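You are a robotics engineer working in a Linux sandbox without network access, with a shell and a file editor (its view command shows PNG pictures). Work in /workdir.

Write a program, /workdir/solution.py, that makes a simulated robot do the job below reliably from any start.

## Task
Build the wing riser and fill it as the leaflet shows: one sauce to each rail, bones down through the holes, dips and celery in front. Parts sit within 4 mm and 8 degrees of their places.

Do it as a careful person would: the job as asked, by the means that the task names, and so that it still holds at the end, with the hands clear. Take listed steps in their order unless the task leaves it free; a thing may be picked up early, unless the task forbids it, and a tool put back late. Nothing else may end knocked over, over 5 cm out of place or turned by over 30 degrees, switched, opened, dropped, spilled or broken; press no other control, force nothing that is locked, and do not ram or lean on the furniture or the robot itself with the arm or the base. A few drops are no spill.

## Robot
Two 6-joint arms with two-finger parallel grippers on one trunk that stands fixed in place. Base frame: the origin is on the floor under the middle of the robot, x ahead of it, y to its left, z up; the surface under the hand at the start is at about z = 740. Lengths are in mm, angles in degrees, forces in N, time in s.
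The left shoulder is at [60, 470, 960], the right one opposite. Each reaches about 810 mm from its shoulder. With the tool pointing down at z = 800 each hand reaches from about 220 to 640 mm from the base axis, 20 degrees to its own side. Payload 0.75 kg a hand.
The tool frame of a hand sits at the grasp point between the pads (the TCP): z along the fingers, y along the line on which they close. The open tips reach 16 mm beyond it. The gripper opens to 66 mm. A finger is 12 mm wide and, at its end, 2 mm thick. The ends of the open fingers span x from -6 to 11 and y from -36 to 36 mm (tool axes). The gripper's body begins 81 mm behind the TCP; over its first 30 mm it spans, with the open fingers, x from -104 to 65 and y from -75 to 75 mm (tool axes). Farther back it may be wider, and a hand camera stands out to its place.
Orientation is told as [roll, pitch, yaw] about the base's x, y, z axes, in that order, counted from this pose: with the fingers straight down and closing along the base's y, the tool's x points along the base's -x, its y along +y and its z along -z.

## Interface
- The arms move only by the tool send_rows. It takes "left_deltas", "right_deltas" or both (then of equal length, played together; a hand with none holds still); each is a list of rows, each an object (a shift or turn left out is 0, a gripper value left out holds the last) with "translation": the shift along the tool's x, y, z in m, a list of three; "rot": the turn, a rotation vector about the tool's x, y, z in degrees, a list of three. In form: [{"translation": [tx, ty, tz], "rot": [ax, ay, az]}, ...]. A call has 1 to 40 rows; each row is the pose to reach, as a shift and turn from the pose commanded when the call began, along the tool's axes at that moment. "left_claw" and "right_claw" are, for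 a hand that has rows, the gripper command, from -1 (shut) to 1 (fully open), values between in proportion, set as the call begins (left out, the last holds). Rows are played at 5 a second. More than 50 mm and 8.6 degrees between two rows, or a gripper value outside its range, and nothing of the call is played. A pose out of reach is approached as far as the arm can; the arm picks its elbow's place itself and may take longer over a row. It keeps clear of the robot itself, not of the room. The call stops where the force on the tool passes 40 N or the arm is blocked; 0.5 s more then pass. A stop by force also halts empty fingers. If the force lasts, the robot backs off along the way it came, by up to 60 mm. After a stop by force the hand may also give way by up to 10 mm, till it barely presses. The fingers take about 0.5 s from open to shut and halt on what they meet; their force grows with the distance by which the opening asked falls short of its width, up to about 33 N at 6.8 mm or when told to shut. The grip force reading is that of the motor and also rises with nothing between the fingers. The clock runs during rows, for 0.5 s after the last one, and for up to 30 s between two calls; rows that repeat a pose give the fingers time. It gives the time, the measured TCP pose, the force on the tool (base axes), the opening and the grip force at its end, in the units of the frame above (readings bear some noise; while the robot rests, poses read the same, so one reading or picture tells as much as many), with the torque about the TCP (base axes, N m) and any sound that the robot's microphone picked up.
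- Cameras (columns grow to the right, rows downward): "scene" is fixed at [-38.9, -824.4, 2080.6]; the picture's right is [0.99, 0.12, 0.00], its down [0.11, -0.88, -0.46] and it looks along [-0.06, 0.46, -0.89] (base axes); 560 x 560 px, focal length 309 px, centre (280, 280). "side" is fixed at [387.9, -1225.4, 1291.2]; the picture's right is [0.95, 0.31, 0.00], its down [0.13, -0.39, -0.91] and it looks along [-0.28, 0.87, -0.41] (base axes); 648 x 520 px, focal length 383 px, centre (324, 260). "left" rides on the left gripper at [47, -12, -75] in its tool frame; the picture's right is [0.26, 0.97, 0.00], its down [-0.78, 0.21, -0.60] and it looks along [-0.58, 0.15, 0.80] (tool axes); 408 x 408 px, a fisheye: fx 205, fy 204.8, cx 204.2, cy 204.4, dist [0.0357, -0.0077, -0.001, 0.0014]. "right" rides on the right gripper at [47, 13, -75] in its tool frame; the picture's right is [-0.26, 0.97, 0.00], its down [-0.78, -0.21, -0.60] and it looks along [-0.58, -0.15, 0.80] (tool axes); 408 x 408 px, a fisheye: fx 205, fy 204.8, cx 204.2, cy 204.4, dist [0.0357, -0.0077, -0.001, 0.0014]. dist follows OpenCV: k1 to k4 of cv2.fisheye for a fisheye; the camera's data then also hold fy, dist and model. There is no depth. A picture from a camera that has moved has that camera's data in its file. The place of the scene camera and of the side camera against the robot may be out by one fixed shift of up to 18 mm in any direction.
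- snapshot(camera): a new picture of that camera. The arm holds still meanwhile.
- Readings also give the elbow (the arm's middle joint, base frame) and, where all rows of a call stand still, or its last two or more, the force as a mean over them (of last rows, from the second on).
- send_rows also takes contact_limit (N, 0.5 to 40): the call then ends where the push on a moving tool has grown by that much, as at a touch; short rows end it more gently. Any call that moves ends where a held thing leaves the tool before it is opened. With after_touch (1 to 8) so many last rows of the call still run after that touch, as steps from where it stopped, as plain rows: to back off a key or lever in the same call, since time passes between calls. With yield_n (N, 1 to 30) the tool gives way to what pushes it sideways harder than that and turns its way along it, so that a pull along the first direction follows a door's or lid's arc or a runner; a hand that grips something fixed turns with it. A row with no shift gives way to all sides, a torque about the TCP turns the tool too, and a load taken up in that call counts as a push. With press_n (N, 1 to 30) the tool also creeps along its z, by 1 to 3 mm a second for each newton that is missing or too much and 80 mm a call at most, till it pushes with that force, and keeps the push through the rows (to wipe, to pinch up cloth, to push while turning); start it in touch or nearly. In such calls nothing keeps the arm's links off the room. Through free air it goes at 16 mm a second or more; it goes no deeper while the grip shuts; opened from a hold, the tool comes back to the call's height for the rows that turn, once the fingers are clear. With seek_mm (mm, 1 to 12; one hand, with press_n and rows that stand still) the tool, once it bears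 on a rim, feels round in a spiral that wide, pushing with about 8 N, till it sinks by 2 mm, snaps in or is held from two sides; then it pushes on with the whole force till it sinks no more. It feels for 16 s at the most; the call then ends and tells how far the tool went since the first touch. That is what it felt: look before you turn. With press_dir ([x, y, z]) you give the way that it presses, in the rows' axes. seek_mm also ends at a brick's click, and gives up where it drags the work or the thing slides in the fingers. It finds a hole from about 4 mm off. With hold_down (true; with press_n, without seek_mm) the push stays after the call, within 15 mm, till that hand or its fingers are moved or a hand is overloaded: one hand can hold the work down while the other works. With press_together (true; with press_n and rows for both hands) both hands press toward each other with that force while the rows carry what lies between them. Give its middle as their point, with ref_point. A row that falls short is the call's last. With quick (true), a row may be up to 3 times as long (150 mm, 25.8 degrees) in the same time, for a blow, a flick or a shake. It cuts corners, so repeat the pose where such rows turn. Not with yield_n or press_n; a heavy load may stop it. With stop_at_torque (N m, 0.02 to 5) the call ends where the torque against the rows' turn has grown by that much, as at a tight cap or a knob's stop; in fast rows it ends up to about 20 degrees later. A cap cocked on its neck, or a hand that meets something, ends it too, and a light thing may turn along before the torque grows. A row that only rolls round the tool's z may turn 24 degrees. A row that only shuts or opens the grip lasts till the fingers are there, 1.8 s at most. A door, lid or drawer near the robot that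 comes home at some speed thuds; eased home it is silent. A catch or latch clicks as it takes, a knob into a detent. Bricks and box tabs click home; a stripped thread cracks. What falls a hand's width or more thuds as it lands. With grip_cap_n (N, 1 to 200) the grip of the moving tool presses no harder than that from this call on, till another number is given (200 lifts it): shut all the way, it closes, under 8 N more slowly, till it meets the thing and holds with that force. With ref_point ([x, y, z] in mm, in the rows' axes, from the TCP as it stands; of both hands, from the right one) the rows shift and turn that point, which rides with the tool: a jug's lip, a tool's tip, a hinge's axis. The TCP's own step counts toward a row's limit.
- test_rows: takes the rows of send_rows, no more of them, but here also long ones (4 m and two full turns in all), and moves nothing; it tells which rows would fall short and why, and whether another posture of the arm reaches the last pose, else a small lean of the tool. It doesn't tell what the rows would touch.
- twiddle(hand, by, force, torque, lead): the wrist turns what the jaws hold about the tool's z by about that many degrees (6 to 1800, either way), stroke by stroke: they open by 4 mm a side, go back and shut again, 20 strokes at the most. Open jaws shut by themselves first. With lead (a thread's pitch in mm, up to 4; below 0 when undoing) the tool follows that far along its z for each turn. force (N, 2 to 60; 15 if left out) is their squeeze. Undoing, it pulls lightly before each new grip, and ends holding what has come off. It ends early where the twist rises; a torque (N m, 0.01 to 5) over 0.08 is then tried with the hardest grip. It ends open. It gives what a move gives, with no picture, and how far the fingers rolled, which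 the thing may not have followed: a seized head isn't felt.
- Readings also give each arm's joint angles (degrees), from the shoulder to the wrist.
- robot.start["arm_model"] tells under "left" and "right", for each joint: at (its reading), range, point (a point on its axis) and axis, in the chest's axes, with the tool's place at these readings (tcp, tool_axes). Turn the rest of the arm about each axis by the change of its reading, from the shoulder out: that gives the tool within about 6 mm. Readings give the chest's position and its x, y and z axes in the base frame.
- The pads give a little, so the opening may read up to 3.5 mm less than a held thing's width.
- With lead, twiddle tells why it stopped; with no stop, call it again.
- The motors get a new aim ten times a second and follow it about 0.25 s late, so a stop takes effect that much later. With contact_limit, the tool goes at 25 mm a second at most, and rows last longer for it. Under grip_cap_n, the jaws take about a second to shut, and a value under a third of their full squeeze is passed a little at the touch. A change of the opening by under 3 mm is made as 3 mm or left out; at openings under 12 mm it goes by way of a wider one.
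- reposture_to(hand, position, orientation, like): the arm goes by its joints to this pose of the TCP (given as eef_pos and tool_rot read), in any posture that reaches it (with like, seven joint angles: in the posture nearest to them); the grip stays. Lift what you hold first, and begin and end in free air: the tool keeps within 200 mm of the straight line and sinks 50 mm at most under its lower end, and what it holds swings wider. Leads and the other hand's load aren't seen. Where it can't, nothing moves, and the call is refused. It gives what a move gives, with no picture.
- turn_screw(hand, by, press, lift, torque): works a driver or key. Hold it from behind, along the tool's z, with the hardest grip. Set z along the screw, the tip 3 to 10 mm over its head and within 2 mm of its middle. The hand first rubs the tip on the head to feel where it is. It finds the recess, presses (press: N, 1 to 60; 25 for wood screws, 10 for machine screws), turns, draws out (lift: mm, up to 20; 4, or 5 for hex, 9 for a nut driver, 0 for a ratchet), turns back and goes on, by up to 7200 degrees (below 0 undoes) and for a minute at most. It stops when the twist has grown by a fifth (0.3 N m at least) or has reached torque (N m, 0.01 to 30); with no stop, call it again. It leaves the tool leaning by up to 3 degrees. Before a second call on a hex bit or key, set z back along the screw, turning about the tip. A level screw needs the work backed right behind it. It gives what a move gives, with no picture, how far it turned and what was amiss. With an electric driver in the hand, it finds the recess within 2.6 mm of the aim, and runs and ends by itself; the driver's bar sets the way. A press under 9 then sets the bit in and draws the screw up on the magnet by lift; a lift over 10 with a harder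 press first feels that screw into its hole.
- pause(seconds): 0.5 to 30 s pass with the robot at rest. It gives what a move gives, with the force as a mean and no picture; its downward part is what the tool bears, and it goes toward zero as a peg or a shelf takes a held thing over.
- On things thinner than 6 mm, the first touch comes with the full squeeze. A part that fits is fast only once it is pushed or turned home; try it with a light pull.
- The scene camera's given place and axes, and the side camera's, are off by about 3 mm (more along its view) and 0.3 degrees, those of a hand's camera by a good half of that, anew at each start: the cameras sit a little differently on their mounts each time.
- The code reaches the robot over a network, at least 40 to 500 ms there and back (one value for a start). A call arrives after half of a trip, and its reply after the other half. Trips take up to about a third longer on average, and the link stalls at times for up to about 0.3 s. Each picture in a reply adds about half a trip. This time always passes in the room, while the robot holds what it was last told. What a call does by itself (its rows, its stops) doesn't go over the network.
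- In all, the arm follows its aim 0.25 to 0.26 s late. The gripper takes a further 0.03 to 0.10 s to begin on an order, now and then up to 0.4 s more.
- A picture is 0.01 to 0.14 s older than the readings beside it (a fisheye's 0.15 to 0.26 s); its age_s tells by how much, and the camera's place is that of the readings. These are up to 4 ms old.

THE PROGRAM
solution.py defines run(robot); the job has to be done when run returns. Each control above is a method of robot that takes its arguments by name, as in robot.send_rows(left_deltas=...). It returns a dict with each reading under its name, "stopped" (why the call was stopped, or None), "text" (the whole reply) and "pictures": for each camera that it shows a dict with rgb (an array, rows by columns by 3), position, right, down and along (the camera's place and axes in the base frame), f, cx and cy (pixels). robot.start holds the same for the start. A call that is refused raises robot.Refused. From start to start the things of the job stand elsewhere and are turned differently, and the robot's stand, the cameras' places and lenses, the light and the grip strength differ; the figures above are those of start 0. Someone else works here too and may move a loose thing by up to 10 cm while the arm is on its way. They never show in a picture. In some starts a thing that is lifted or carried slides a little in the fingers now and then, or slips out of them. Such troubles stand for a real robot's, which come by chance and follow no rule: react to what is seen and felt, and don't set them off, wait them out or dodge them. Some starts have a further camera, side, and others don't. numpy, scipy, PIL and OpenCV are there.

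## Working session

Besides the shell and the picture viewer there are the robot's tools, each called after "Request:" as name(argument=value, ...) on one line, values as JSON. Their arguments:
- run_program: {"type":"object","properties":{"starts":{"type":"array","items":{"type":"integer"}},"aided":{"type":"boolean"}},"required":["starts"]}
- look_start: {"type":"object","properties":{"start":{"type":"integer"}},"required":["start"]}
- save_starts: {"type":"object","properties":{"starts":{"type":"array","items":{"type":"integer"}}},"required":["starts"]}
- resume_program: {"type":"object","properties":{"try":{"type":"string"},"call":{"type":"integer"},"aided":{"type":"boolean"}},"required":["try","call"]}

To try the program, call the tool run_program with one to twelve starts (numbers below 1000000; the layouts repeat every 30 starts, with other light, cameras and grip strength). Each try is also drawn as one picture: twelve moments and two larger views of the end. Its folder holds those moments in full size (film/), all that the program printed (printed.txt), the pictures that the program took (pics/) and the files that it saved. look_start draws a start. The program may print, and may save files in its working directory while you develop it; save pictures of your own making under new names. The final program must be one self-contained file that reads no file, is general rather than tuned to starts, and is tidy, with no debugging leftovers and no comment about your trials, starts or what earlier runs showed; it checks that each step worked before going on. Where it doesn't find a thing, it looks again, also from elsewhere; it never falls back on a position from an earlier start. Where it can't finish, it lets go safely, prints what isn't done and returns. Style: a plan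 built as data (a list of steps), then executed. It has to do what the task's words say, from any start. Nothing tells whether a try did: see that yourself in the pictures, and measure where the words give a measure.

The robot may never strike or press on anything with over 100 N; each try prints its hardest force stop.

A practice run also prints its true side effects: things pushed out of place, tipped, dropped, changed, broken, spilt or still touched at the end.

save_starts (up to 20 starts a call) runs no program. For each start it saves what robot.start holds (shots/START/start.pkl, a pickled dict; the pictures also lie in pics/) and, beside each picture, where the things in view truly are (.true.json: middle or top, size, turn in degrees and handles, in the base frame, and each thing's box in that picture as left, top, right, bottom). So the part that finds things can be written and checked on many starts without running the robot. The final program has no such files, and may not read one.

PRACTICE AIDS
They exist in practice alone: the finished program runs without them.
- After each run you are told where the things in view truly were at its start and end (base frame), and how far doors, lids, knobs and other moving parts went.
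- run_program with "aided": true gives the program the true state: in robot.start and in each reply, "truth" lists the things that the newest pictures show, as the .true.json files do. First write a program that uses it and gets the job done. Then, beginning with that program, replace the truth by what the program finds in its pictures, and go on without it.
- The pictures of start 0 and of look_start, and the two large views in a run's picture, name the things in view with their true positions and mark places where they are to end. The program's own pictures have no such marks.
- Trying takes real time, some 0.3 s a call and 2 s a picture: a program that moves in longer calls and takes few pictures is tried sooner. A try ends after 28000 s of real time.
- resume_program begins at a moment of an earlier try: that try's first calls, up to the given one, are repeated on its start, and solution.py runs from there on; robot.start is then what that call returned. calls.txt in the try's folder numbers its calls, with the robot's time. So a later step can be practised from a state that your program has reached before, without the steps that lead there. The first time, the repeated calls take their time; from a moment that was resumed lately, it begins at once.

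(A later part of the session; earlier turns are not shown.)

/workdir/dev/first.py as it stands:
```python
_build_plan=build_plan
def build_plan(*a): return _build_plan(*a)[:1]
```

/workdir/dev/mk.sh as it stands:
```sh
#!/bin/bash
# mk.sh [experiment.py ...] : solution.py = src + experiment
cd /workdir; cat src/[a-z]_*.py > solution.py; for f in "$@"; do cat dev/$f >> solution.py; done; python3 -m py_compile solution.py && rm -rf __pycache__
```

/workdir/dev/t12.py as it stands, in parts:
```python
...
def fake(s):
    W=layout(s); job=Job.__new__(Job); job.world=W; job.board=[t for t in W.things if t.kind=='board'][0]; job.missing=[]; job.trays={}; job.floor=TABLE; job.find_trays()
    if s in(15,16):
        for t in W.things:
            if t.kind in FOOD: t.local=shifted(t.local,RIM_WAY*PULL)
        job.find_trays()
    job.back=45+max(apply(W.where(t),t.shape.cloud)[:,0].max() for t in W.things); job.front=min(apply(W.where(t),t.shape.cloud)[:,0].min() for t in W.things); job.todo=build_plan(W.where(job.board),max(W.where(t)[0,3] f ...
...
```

```bash
cd /workdir; sed -i 's/job.floor=TABLE; job.find_trays()$/job.floor=TABLE; job.find_trays(); job.note_fixtures()/; s/^        job.find_trays()$/        job.find_trays(); job.note_fixtures()/' dev/t12.py; grep -n note_fix dev/t12.py | cut -c1-60; dev/mk.sh first.py dbg.py
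```

```text
6:    W=layout(s); job=Job.__new__(Job); job.world=W; job.bo
10:        job.find_trays(); job.note_fixtures()
```

Request:
run_program(starts=[184,188,214,195], aided=true)

```text
start 184: the program ran to its end; ended at 232 s after 173 calls; force stops 0; side effects: none; picture: runs/030_start184/film.png
truly, at the start (base frame, mm): wing riser board middle [502.0, 3.0, 752.0], turned -179.0 degrees; drip pan middle [415.0, 268.0, 752.0], turned -90.0 degrees; stepped side middle [419.0, 427.0, 802.0], turned -90.0 degrees; stepped side middle [419.0, 383.0, 802.0], turned -90.0 degrees; wing rail middle [520.0, 315.0, 757.0], turned -90.0 degrees; buffalo chicken lollipop middle [506.0, -249.0, 760.0], turned -90.0 degrees; buffalo chicken lollipop middle [606.0, -308.0, 760.0], turned -90.0 degrees; buffalo chicken lollipop middle [405.0, -190.0, 760.0], turned -90.0 degrees; wing rail middle [576.0, 315.0, 757.0], turned -90.0 degrees; barbecue chicken lollipop middle [605.0, -188.0, 760.0], turned -90.0 degrees; barbecue chicken lollipop middle [406.0, -249.0, 760.0], turned -90.0 degrees; barbecue chicken lollipop middle [506.0, -309.0, 760.0], turned -90.0 degrees; wing rail middle [632.0, 315.0, 757.0], turned -90.0 degrees; lemon chicken lollipop middle [406.0, -309.0, 760.0], turned -90.0 degrees; lemon chicken lollipop middle [505.0, -189.0, 760.0], turned -90.0 degrees; lemon chicken lollipop middle [606.0, -248.0, 760.0], turned -90.0 degrees
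truly, at the end (base frame, mm): wing riser board middle [502.0, 3.0, 752.0], turned -179.0 degrees; drip pan middle [504.0, -36.0, 768.0], turned 1.0 degrees; stepped side middle [419.0, 427.0, 802.0], turned -90.0 degrees; stepped side middle [419.0, 383.0, 802.0], turned -90.0 degrees; wing rail middle [520.0, 315.0, 757.0], turned -90.0 degrees; buffalo chicken lollipop middle [506.0, -249.0, 760.0], turned -90.0 degrees; buffalo chicken lollipop middle [606.0, -308.0, 760.0], turned -90.0 degrees; buffalo chicken lollipop middle [405.0, -190.0, 760.0], turned -90.0 degrees; wing rail middle [576.0, 315.0, 757.0], turned -90.0 degrees; barbecue chicken lollipop middle [605.0, -188.0, 760.0], turned -90.0 degrees; barbecue chicken lollipop middle [406.0, -249.0, 760.0], turned -90.0 degrees; barbecue chicken lollipop middle [506.0, -309.0, 760.0], turned -90.0 degrees; wing rail middle [632.0, 315.0, 757.0], turned -90.0 degrees; lemon chicken lollipop middle [406.0, -309.0, 760.0], turned -90.0 degrees; lemon chicken lollipop middle [505.0, -189.0, 760.0], turned -90.0 degrees; lemon chicken lollipop middle [606.0, -248.0, 760.0], turned -90.0 degrees
The wing riser is built and filled.
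c173 p60 t232 cpu58 []

start 188: the program ran to its end; ended at 175 s after 124 calls; force stops 0; side effects: none; picture: runs/030_start188/film.png
truly, at the start (base frame, mm): wing riser board middle [503.0, 13.0, 752.0], turned -88.0 degrees; drip pan middle [415.0, 268.0, 752.0], turned -90.0 degrees; stepped side middle [419.0, 427.0, 802.0], turned -90.0 degrees; stepped side middle [419.0, 383.0, 802.0], turned -90.0 degrees; wing rail middle [520.0, 315.0, 757.0], turned -90.0 degrees; buffalo chicken lollipop middle [510.0, -243.0, 760.0], turned -91.0 degrees; buffalo chicken lollipop middle [609.0, -305.0, 760.0], turned -91.0 degrees; buffalo chicken lollipop middle [411.0, -182.0, 760.0], turned -91.0 degrees; wing rail middle [576.0, 315.0, 757.0], turned -90.0 degrees; barbecue chicken lollipop middle [611.0, -185.0, 760.0], turned -91.0 degrees; barbecue chicken lollipop middle [410.0, -241.0, 760.0], turned -91.0 degrees; barbecue chicken lollipop middle [509.0, -303.0, 760.0], turned -91.0 degrees; wing rail middle [632.0, 315.0, 757.0], turned -90.0 degrees; lemon chicken lollipop middle [409.0, -301.0, 760.0], turned -91.0 degrees; lemon chicken lollipop middle [511.0, -183.0, 760.0], turned -91.0 degrees; lemon chicken lollipop middle [610.0, -245.0, 760.0], turned -91.0 degrees
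truly, at the end (base frame, mm): wing riser board middle [503.0, 13.0, 752.0], turned -88.0 degrees; drip pan middle [543.0, 14.0, 768.0], turned 92.0 degrees; stepped side middle [419.0, 427.0, 802.0], turned -90.0 degrees; stepped side middle [419.0, 383.0, 802.0], turned -90.0 degrees; wing rail middle [520.0, 315.0, 757.0], turned -90.0 degrees; buffalo chicken lollipop middle [510.0, -243.0, 760.0], turned -91.0 degrees; buffalo chicken lollipop middle [609.0, -305.0, 760.0], turned -91.0 degrees; buffalo chicken lollipop middle [411.0, -182.0, 760.0], turned -91.0 degrees; wing rail middle [576.0, 315.0, 757.0], turned -90.0 degrees; barbecue chicken lollipop middle [611.0, -185.0, 760.0], turned -91.0 degrees; barbecue chicken lollipop middle [410.0, -241.0, 760.0], turned -91.0 degrees; barbecue chicken lollipop middle [509.0, -303.0, 760.0], turned -91.0 degrees; wing rail middle [632.0, 315.0, 757.0], turned -90.0 degrees; lemon chicken lollipop middle [409.0, -301.0, 760.0], turned -91.0 degrees; lemon chicken lollipop middle [511.0, -183.0, 760.0], turned -91.0 degrees; lemon chicken lollipop middle [610.0, -245.0, 760.0], turned -91.0 degrees
The wing riser is built and filled.
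c124 p38 t175 cpu31 []

start 214: the program ran to its end; ended at 241 s after 145 calls; force stops 0; side effects: none; picture: runs/030_start214/film.png
truly, at the start (base frame, mm): wing riser board middle [502.0, 3.0, 752.0], turned -179.0 degrees; drip pan middle [415.0, 268.0, 752.0], turned -90.0 degrees; stepped side middle [419.0, 427.0, 802.0], turned -90.0 degrees; stepped side middle [419.0, 383.0, 802.0], turned -90.0 degrees; wing rail middle [520.0, 315.0, 757.0], turned -90.0 degrees; buffalo chicken lollipop middle [506.0, -249.0, 760.0], turned -90.0 degrees; buffalo chicken lollipop middle [606.0, -308.0, 760.0], turned -90.0 degrees; buffalo chicken lollipop middle [405.0, -190.0, 760.0], turned -90.0 degrees; wing rail middle [576.0, 315.0, 757.0], turned -90.0 degrees; barbecue chicken lollipop middle [605.0, -188.0, 760.0], turned -90.0 degrees; barbecue chicken lollipop middle [406.0, -249.0, 760.0], turned -90.0 degrees; barbecue chicken lollipop middle [506.0, -308.0, 760.0], turned -90.0 degrees; wing rail middle [632.0, 315.0, 757.0], turned -90.0 degrees; lemon chicken lollipop middle [406.0, -309.0, 760.0], turned -90.0 degrees; lemon chicken lollipop middle [505.0, -188.0, 760.0], turned -90.0 degrees; lemon chicken lollipop middle [606.0, -248.0, 760.0], turned -90.0 degrees
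truly, at the end (base frame, mm): wing riser board middle [502.0, 3.0, 752.0], turned -179.0 degrees; drip pan middle [501.0, -38.0, 768.0], turned 1.0 degrees; stepped side middle [419.0, 427.0, 802.0], turned -90.0 degrees; stepped side middle [419.0, 383.0, 802.0], turned -90.0 degrees; wing rail middle [520.0, 315.0, 757.0], turned -90.0 degrees; buffalo chicken lollipop middle [506.0, -249.0, 760.0], turned -90.0 degrees; buffalo chicken lollipop middle [606.0, -308.0, 760.0], turned -90.0 degrees; buffalo chicken lollipop middle [405.0, -190.0, 760.0], turned -90.0 degrees; wing rail middle [576.0, 315.0, 757.0], turned -90.0 degrees; barbecue chicken lollipop middle [605.0, -188.0, 760.0], turned -90.0 degrees; barbecue chicken lollipop middle [406.0, -249.0, 760.0], turned -90.0 degrees; barbecue chicken lollipop middle [506.0, -308.0, 760.0], turned -90.0 degrees; wing rail middle [632.0, 315.0, 757.0], turned -90.0 degrees; lemon chicken lollipop middle [406.0, -309.0, 760.0], turned -90.0 degrees; lemon chicken lollipop middle [505.0, -188.0, 760.0], turned -90.0 degrees; lemon chicken lollipop middle [606.0, -248.0, 760.0], turned -90.0 degrees
The wing riser is built and filled.
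c145 p42 t241 cpu43 []

start 195: the program ran to its end; ended at 252 s after 157 calls; force stops 0; side effects: none; picture: runs/030_start195/film.png
truly, at the start (base frame, mm): wing riser board middle [522.0, 117.0, 752.0], turned -89.0 degrees; drip pan middle [472.0, 367.0, 752.0], turned -89.0 degrees; stepped side middle [474.0, 526.0, 802.0], turned -89.0 degrees; stepped side middle [475.0, 482.0, 802.0], turned -89.0 degrees; wing rail middle [577.0, 415.0, 757.0], turned -89.0 degrees; buffalo chicken lollipop middle [557.0, -141.0, 760.0], turned -89.0 degrees; buffalo chicken lollipop middle [658.0, -199.0, 760.0], turned -89.0 degrees; buffalo chicken lollipop middle [456.0, -83.0, 760.0], turned -89.0 degrees; wing rail middle [632.0, 416.0, 757.0], turned -89.0 degrees; barbecue chicken lollipop middle [656.0, -79.0, 760.0], turned -89.0 degrees; barbecue chicken lollipop middle [457.0, -143.0, 760.0], turned -89.0 degrees; barbecue chicken lollipop middle [558.0, -201.0, 760.0], turned -89.0 degrees; wing rail middle [688.0, 416.0, 757.0], turned -89.0 degrees; lemon chicken lollipop middle [458.0, -203.0, 760.0], turned -89.0 degrees; lemon chicken lollipop middle [556.0, -81.0, 760.0], turned -89.0 degrees; lemon chicken lollipop middle [657.0, -139.0, 760.0], turned -89.0 degrees
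truly, at the end (base frame, mm): wing riser board middle [522.0, 117.0, 752.0], turned -89.0 degrees; drip pan middle [562.0, 117.0, 768.0], turned 91.0 degrees; stepped side middle [474.0, 526.0, 802.0], turned -89.0 degrees; stepped side middle [475.0, 482.0, 802.0], turned -89.0 degrees; wing rail middle [576.0, 415.0, 757.0], turned -89.0 degrees; buffalo chicken lollipop middle [530.0, -156.0, 760.0], turned -89.0 degrees; buffalo chicken lollipop middle [631.0, -215.0, 760.0], turned -89.0 degrees; buffalo chicken lollipop middle [430.0, -98.0, 760.0], turned -90.0 degrees; wing rail middle [632.0, 416.0, 757.0], turned -89.0 degrees; barbecue chicken lollipop middle [630.0, -95.0, 760.0], turned -89.0 degrees; barbecue chicken lollipop middle [430.0, -157.0, 760.0], turned -89.0 degrees; barbecue chicken lollipop middle [530.0, -216.0, 760.0], turned -89.0 degrees; wing rail middle [688.0, 416.0, 757.0], turned -89.0 degrees; lemon chicken lollipop middle [430.0, -217.0, 760.0], turned -89.0 degrees; lemon chicken lollipop middle [530.0, -96.0, 760.0], turned -89.0 degrees; lemon chicken lollipop middle [630.0, -155.0, 760.0], turned -89.0 degrees
The wing riser is built and filled.
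c157 p46 t251 cpu49 []
```

```bash
cd /workdir; for s in 184 214 188 195; do echo == $s; cut -c1-170 runs/030_start$s/log.txt; done
```

```text
== 184
  #0 c49 p13 t54 searched 12s  missing 14
  #1 c66 p18 t80 searched 7s  missing []
  trays {'rail': [-0.2, 586.6, 312.4], 'lollipop': [1.7, 539.1, -251.4]}
#2 c68 p18 t90 cpu25 STEP 19 pan None
  c68 p18 t90 pick l cost 4.3 lean 40 at [62.5  6.3 18.3] w3.0
    c78 p21 t102 took w2.5 f20.5 local [ 0.  -0.5  0.  -1.4  0.  -0. ]
  #3 c81 p22 t104 over cost 4.3 at [-62.5  26.9  18. ]
    c96 p26 t124 took w2.5 f19.5 local [ 0.   0.   0.  -0.8 -0.   1.3]
    c96 p26 t124 let go at w2.5 [384.7  30.7 930.2] F[-0.2, 0.6, 0.2]
  #4 c103 p28 t134 put r cost 0.2 tilt 0
    c115 p32 t159 over w off [ 0.7 -2.4 10.4] rot [-0.2  0.7 -0.4] w2.5 F[-3. -3.  1.]
    c118 p34 t164 over w off [ 0.8 -0.1 10.1] rot [ 0.2  0.1 -0.2] w2.5 F[-2. -3.  1.]
    c121 p36 t168 DOWN w off [3.4 1.6 1.8] rot [-1.6  0.1 -0.3] w2.5 F[-4. -4.  5.]
    c124 p38 t170 FELT w off [2.2 1.1 2.6] rot [-1.6 -0.1 -0.2] w2.5 F[ 3.  3. -1.]
    c127 p40 t174 FELT w off [1.8 1.  2.7] rot [-1.7 -0.2 -0.1] w2.5 F[-2. -1. -1.]
    c130 p42 t178 FELT w off [1.4 1.9 2.1] rot [-1.5 -0.1  0.2] w2.5 F[-4. -4.  5.]
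    c137 p46 t186 over w off [-1.8 -1.4 11.4] rot [-0.1  0.2  0. ] w2.5 F[ 0. -1.  1.]
    c140 p48 t192 over w off [-0.4  0.3 10.4] rot [-0.5  0.3 -0.1] w2.5 F[1. 1. 0.]
    c143 p50 t196 DOWN w off [-0.8  0.8 -0.4] rot [-0.3  0.6  0.4] w2.5 F[-3. -3.  5.]
    c146 p52 t198 FELT w off [-0.7  1.  -0.6] rot [-0.4  0.6  0.5] w2.5 F[-5. -4.  8.]
    c149 p54 t200 FELT w off [0.6 1.2 0.2] rot [-0.3 -0.2  0. ] w2.9 F[ 3.  3. -2.]
    c156 p56 t211 free off [ 1.4  0.6 -1.2] rot [-0.1  0.8  0.4] w18.7 F[ 2.  2. -2.]
  c173 p60 t232 inspected [] pan v5 1.5 -1.2 1
== 214
  #0 c49 p13 t68 searched 12s  missing 14
  #1 c66 p18 t99 searched 6s  missing []
  trays {'rail': [-0.5, 586.5, 312.9], 'lollipop': [-0.7, 538.6, -250.7]}
#2 c68 p18 t109 cpu24 STEP 19 pan None
  c68 p18 t109 pick l cost 4.0 lean 40 at [-62.5  -6.3  18.3] w3.0
    c78 p21 t123 took w2.4 f33.1 local [ 0.  -0.3  0.  -0.  -0.  -0.1]
  #3 c81 p22 t125 over cost 3.7 at [62.5 -8.7 18.3]
    c95 p26 t150 took w2.4 f33.1 local [ 0.  -0.4  0.  -4.6  0.  -0.2]
    c95 p26 t150 let go at w2.4 [429.1 -46.9 917.4] F[-4.0, 4.1, -1.8]
  #4 c102 p28 t161 put r cost 0.0 tilt 0
    c115 p32 t190 over w off [-0.5 -2.4  9.8] rot [-0.2 -0.5 -0.1] w2.4 F[1. 1. 0.]
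    c118 p34 t196 over w off [ 0.4 -0.5 10. ] rot [-0.1  0.  -0.2] w2.4 F[0. 0. 1.]
    c121 p36 t202 DOWN w off [-1.1 -0.5 -0.5] rot [-0.1 -0.7  0.2] w2.4 F[-3. -3.  6.]
    c128 p38 t215 free off [-0.5 -0.5 -0.6] rot [-0.3 -0.8  0.6] w19.4 F[ 3.  2. -2.]
  c145 p42 t241 inspected [] pan v5 0.8 -0.6 1
== 188
  #0 c49 p13 t62 searched 12s  missing 14
  #1 c66 p18 t90 searched 6s  missing []
  trays {'rail': [-0.3, 578.1, 315.2], 'lollipop': [-1.6, 534.3, -243.7]}
#2 c68 p18 t99 cpu24 STEP 19 pan None
  c68 p18 t99 pick l cost 1.2 lean 30 at [62.5 -7.7 21.4] w3.0
    c78 p21 t111 took w2.3 f33.3 local [ 0.  -0.  -0.   0.8  0.  -0.1]
  #3 c81 p22 t113 put l cost 0.0 tilt 0
    c91 p26 t132 over w off [ 0.6  2.1 11.5] rot [-0.1 -0.5  0.1] w2.3 F[ 1. -0.  0.]
    c94 p28 t136 over w off [-0.4  1.1  9.8] rot [ 0.2 -0.1  0. ] w2.3 F[ 0.  0. -0.]
    c97 p30 t140 over w off [-0.5  0.6  8.9] rot [-0.2 -0.4 -0.1] w2.3 F[-1.  0. -1.]
    c100 p32 t142 DOWN w off [ 0.3 -0.9 -0.6] rot [ 0.7 -0.3  0.1] w2.3 F[-2.  4.  4.]
    c107 p34 t152 free off [ 0.1 -1.5 -1. ] rot [ 1.  -0.2  0.1] w19.5 F[ 3. -4. -2.]
  c124 p38 t175 inspected [] pan v4 1.5 -1.0 1
== 195
  #0 c49 p13 t63 searched 11s  missing 14
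  #1 c66 p18 t94 searched 6s  missing []
  trays {'rail': [0.6, 633.5, 419.9], 'lollipop': [0.6, 585.9, -136.4]}
  c75 p18 t116 pinched at [ 403.8 -260.4  762.5] off [-1.  -0.1 -0.4] w4.0 F[0.8, 0.4, 7.3]
    c77 p19 t121 let go at w4.0 [ 374.6 -274.1  762.3] F[5.4, 2.8, -5.5]
  #2 c96 p24 t140 searched 16s  missing []
#3 c98 p24 t161 cpu41 STEP 19 pan None
  c98 p24 t161 pick l cost 1.2 lean 30 at [62.5 -7.7 21.4] w3.0
    c108 p27 t176 took w2.6 f26.5 local [ 0.  -0.  -0.   0.3  0.  -1.4]
  #4 c111 p28 t178 put l cost 0.1 tilt 0
    c121 p32 t198 over w off [-1.2  0.8 10.1] rot [ 0.1 -0.9  0.2] w2.6 F[ 1. -1.  1.]
    c124 p34 t203 over w off [-0.7  1.4  7.6] rot [-0.2 -0.4 -0.1] w2.6 F[-1.  0. -0.]
    c127 p36 t207 over w off [ 0.4 -1.5 11.4] rot [ 0.2  0.3 -0.1] w2.6 F[ 1. -0.  1.]
    c130 p38 t212 over w off [-0.2  0.3 10.3] rot [ 0.  -0.1 -0.2] w2.6 F[ 1. -1.  1.]
    c133 p40 t215 DOWN w off [-0.1 -1.1 -0.4] rot [ 0.7 -0.  -0.3] w2.6 F[-0.  2.  2.]
    c140 p42 t227 free off [-0.1 -2.6 -1.6] rot [0.3 0.  0.1] w19.5 F[ 3. -2. -3.]
  c157 p46 t251 inspected [] pan v5 2.6 -1.6 0
```

```bash
cd /workdir/dev; (timeout 550 python3 t12.py 0 4 8 12 > /tmp/t12a.txt 2>&1 &  timeout 550 python3 t12.py 15 16 17 29 > /tmp/t12b.txt 2>&1; wait); cat /tmp/t12a.txt /tmp/t12b.txt
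```

```text
 0 L1  | lr1 L0  | L0  L0  L4/-15~ | R1  rl2 R0  | R0  R0  rl2 | R0  R0  rl2 | R0  R0  R0  | rl2 R1  28s
 4 L3  | L0  lr3 | L0  L1  lr3/-15 | R2  R1  R0  | rl3 rl2 R1  | rl2 rl2 rl2 | [R1 P[386.  79.]]L0 [R1 P[386.  79.]]L0 [R1 P[386.  79.]]L0 | rl4 R3 ~ 62s
 8 L1  | lr1 L0  | L0  L0  L3/-15 | R1  R0  rl2 | R0  R0  rl2 | R0  R0  rl2 | R0  R0  R0  | R3 ~ R1  28s
12 L1  | lr1 L0  | L0  L6/-15~ L4/-15~ | R0  rl3 rl2 | R0  rl2 rl2 | R0  rl2 rl2 | R2  R0  R0  | rl2 R1  48s
15 L1  | L1  L0  | L0  L0  L2/-15 | R0  rl2 rl2 | R0  rl2 rl2 | R0  rl1 rl1 | [R1 P[444. 116.]]L0 R1  R0  | rl2 R0  45s
16 L1  | L1  L0  | L0  L0  L2/-15 | R1  rl2 rl2 | R0  rl2 rl2 | R0  rl2 rl2 | [R1 P[454. 116.]]L0 R1  R0  | rl2 R0  54s
17 L1  | lr1 L0  | L0  L4/-15 L4/-15~ | R0  rl3 rl2 | R0  rl2 rl2 | R0  R2  rl2 | R1  R0  R0  | rl2 R1  39s
29 L1  | lr1 L0  | L0  L4/-15 L4/-15~ | R0  rl3 rl2 | R0  rl2 rl2 | R1  R1  rl2 | R1  R0  R0  | rl2 R1  39s
```

```bash
cd /workdir; dev/mk.sh dbg.py; cp -r src /tmp/src_031
```

```text
(no output)
```

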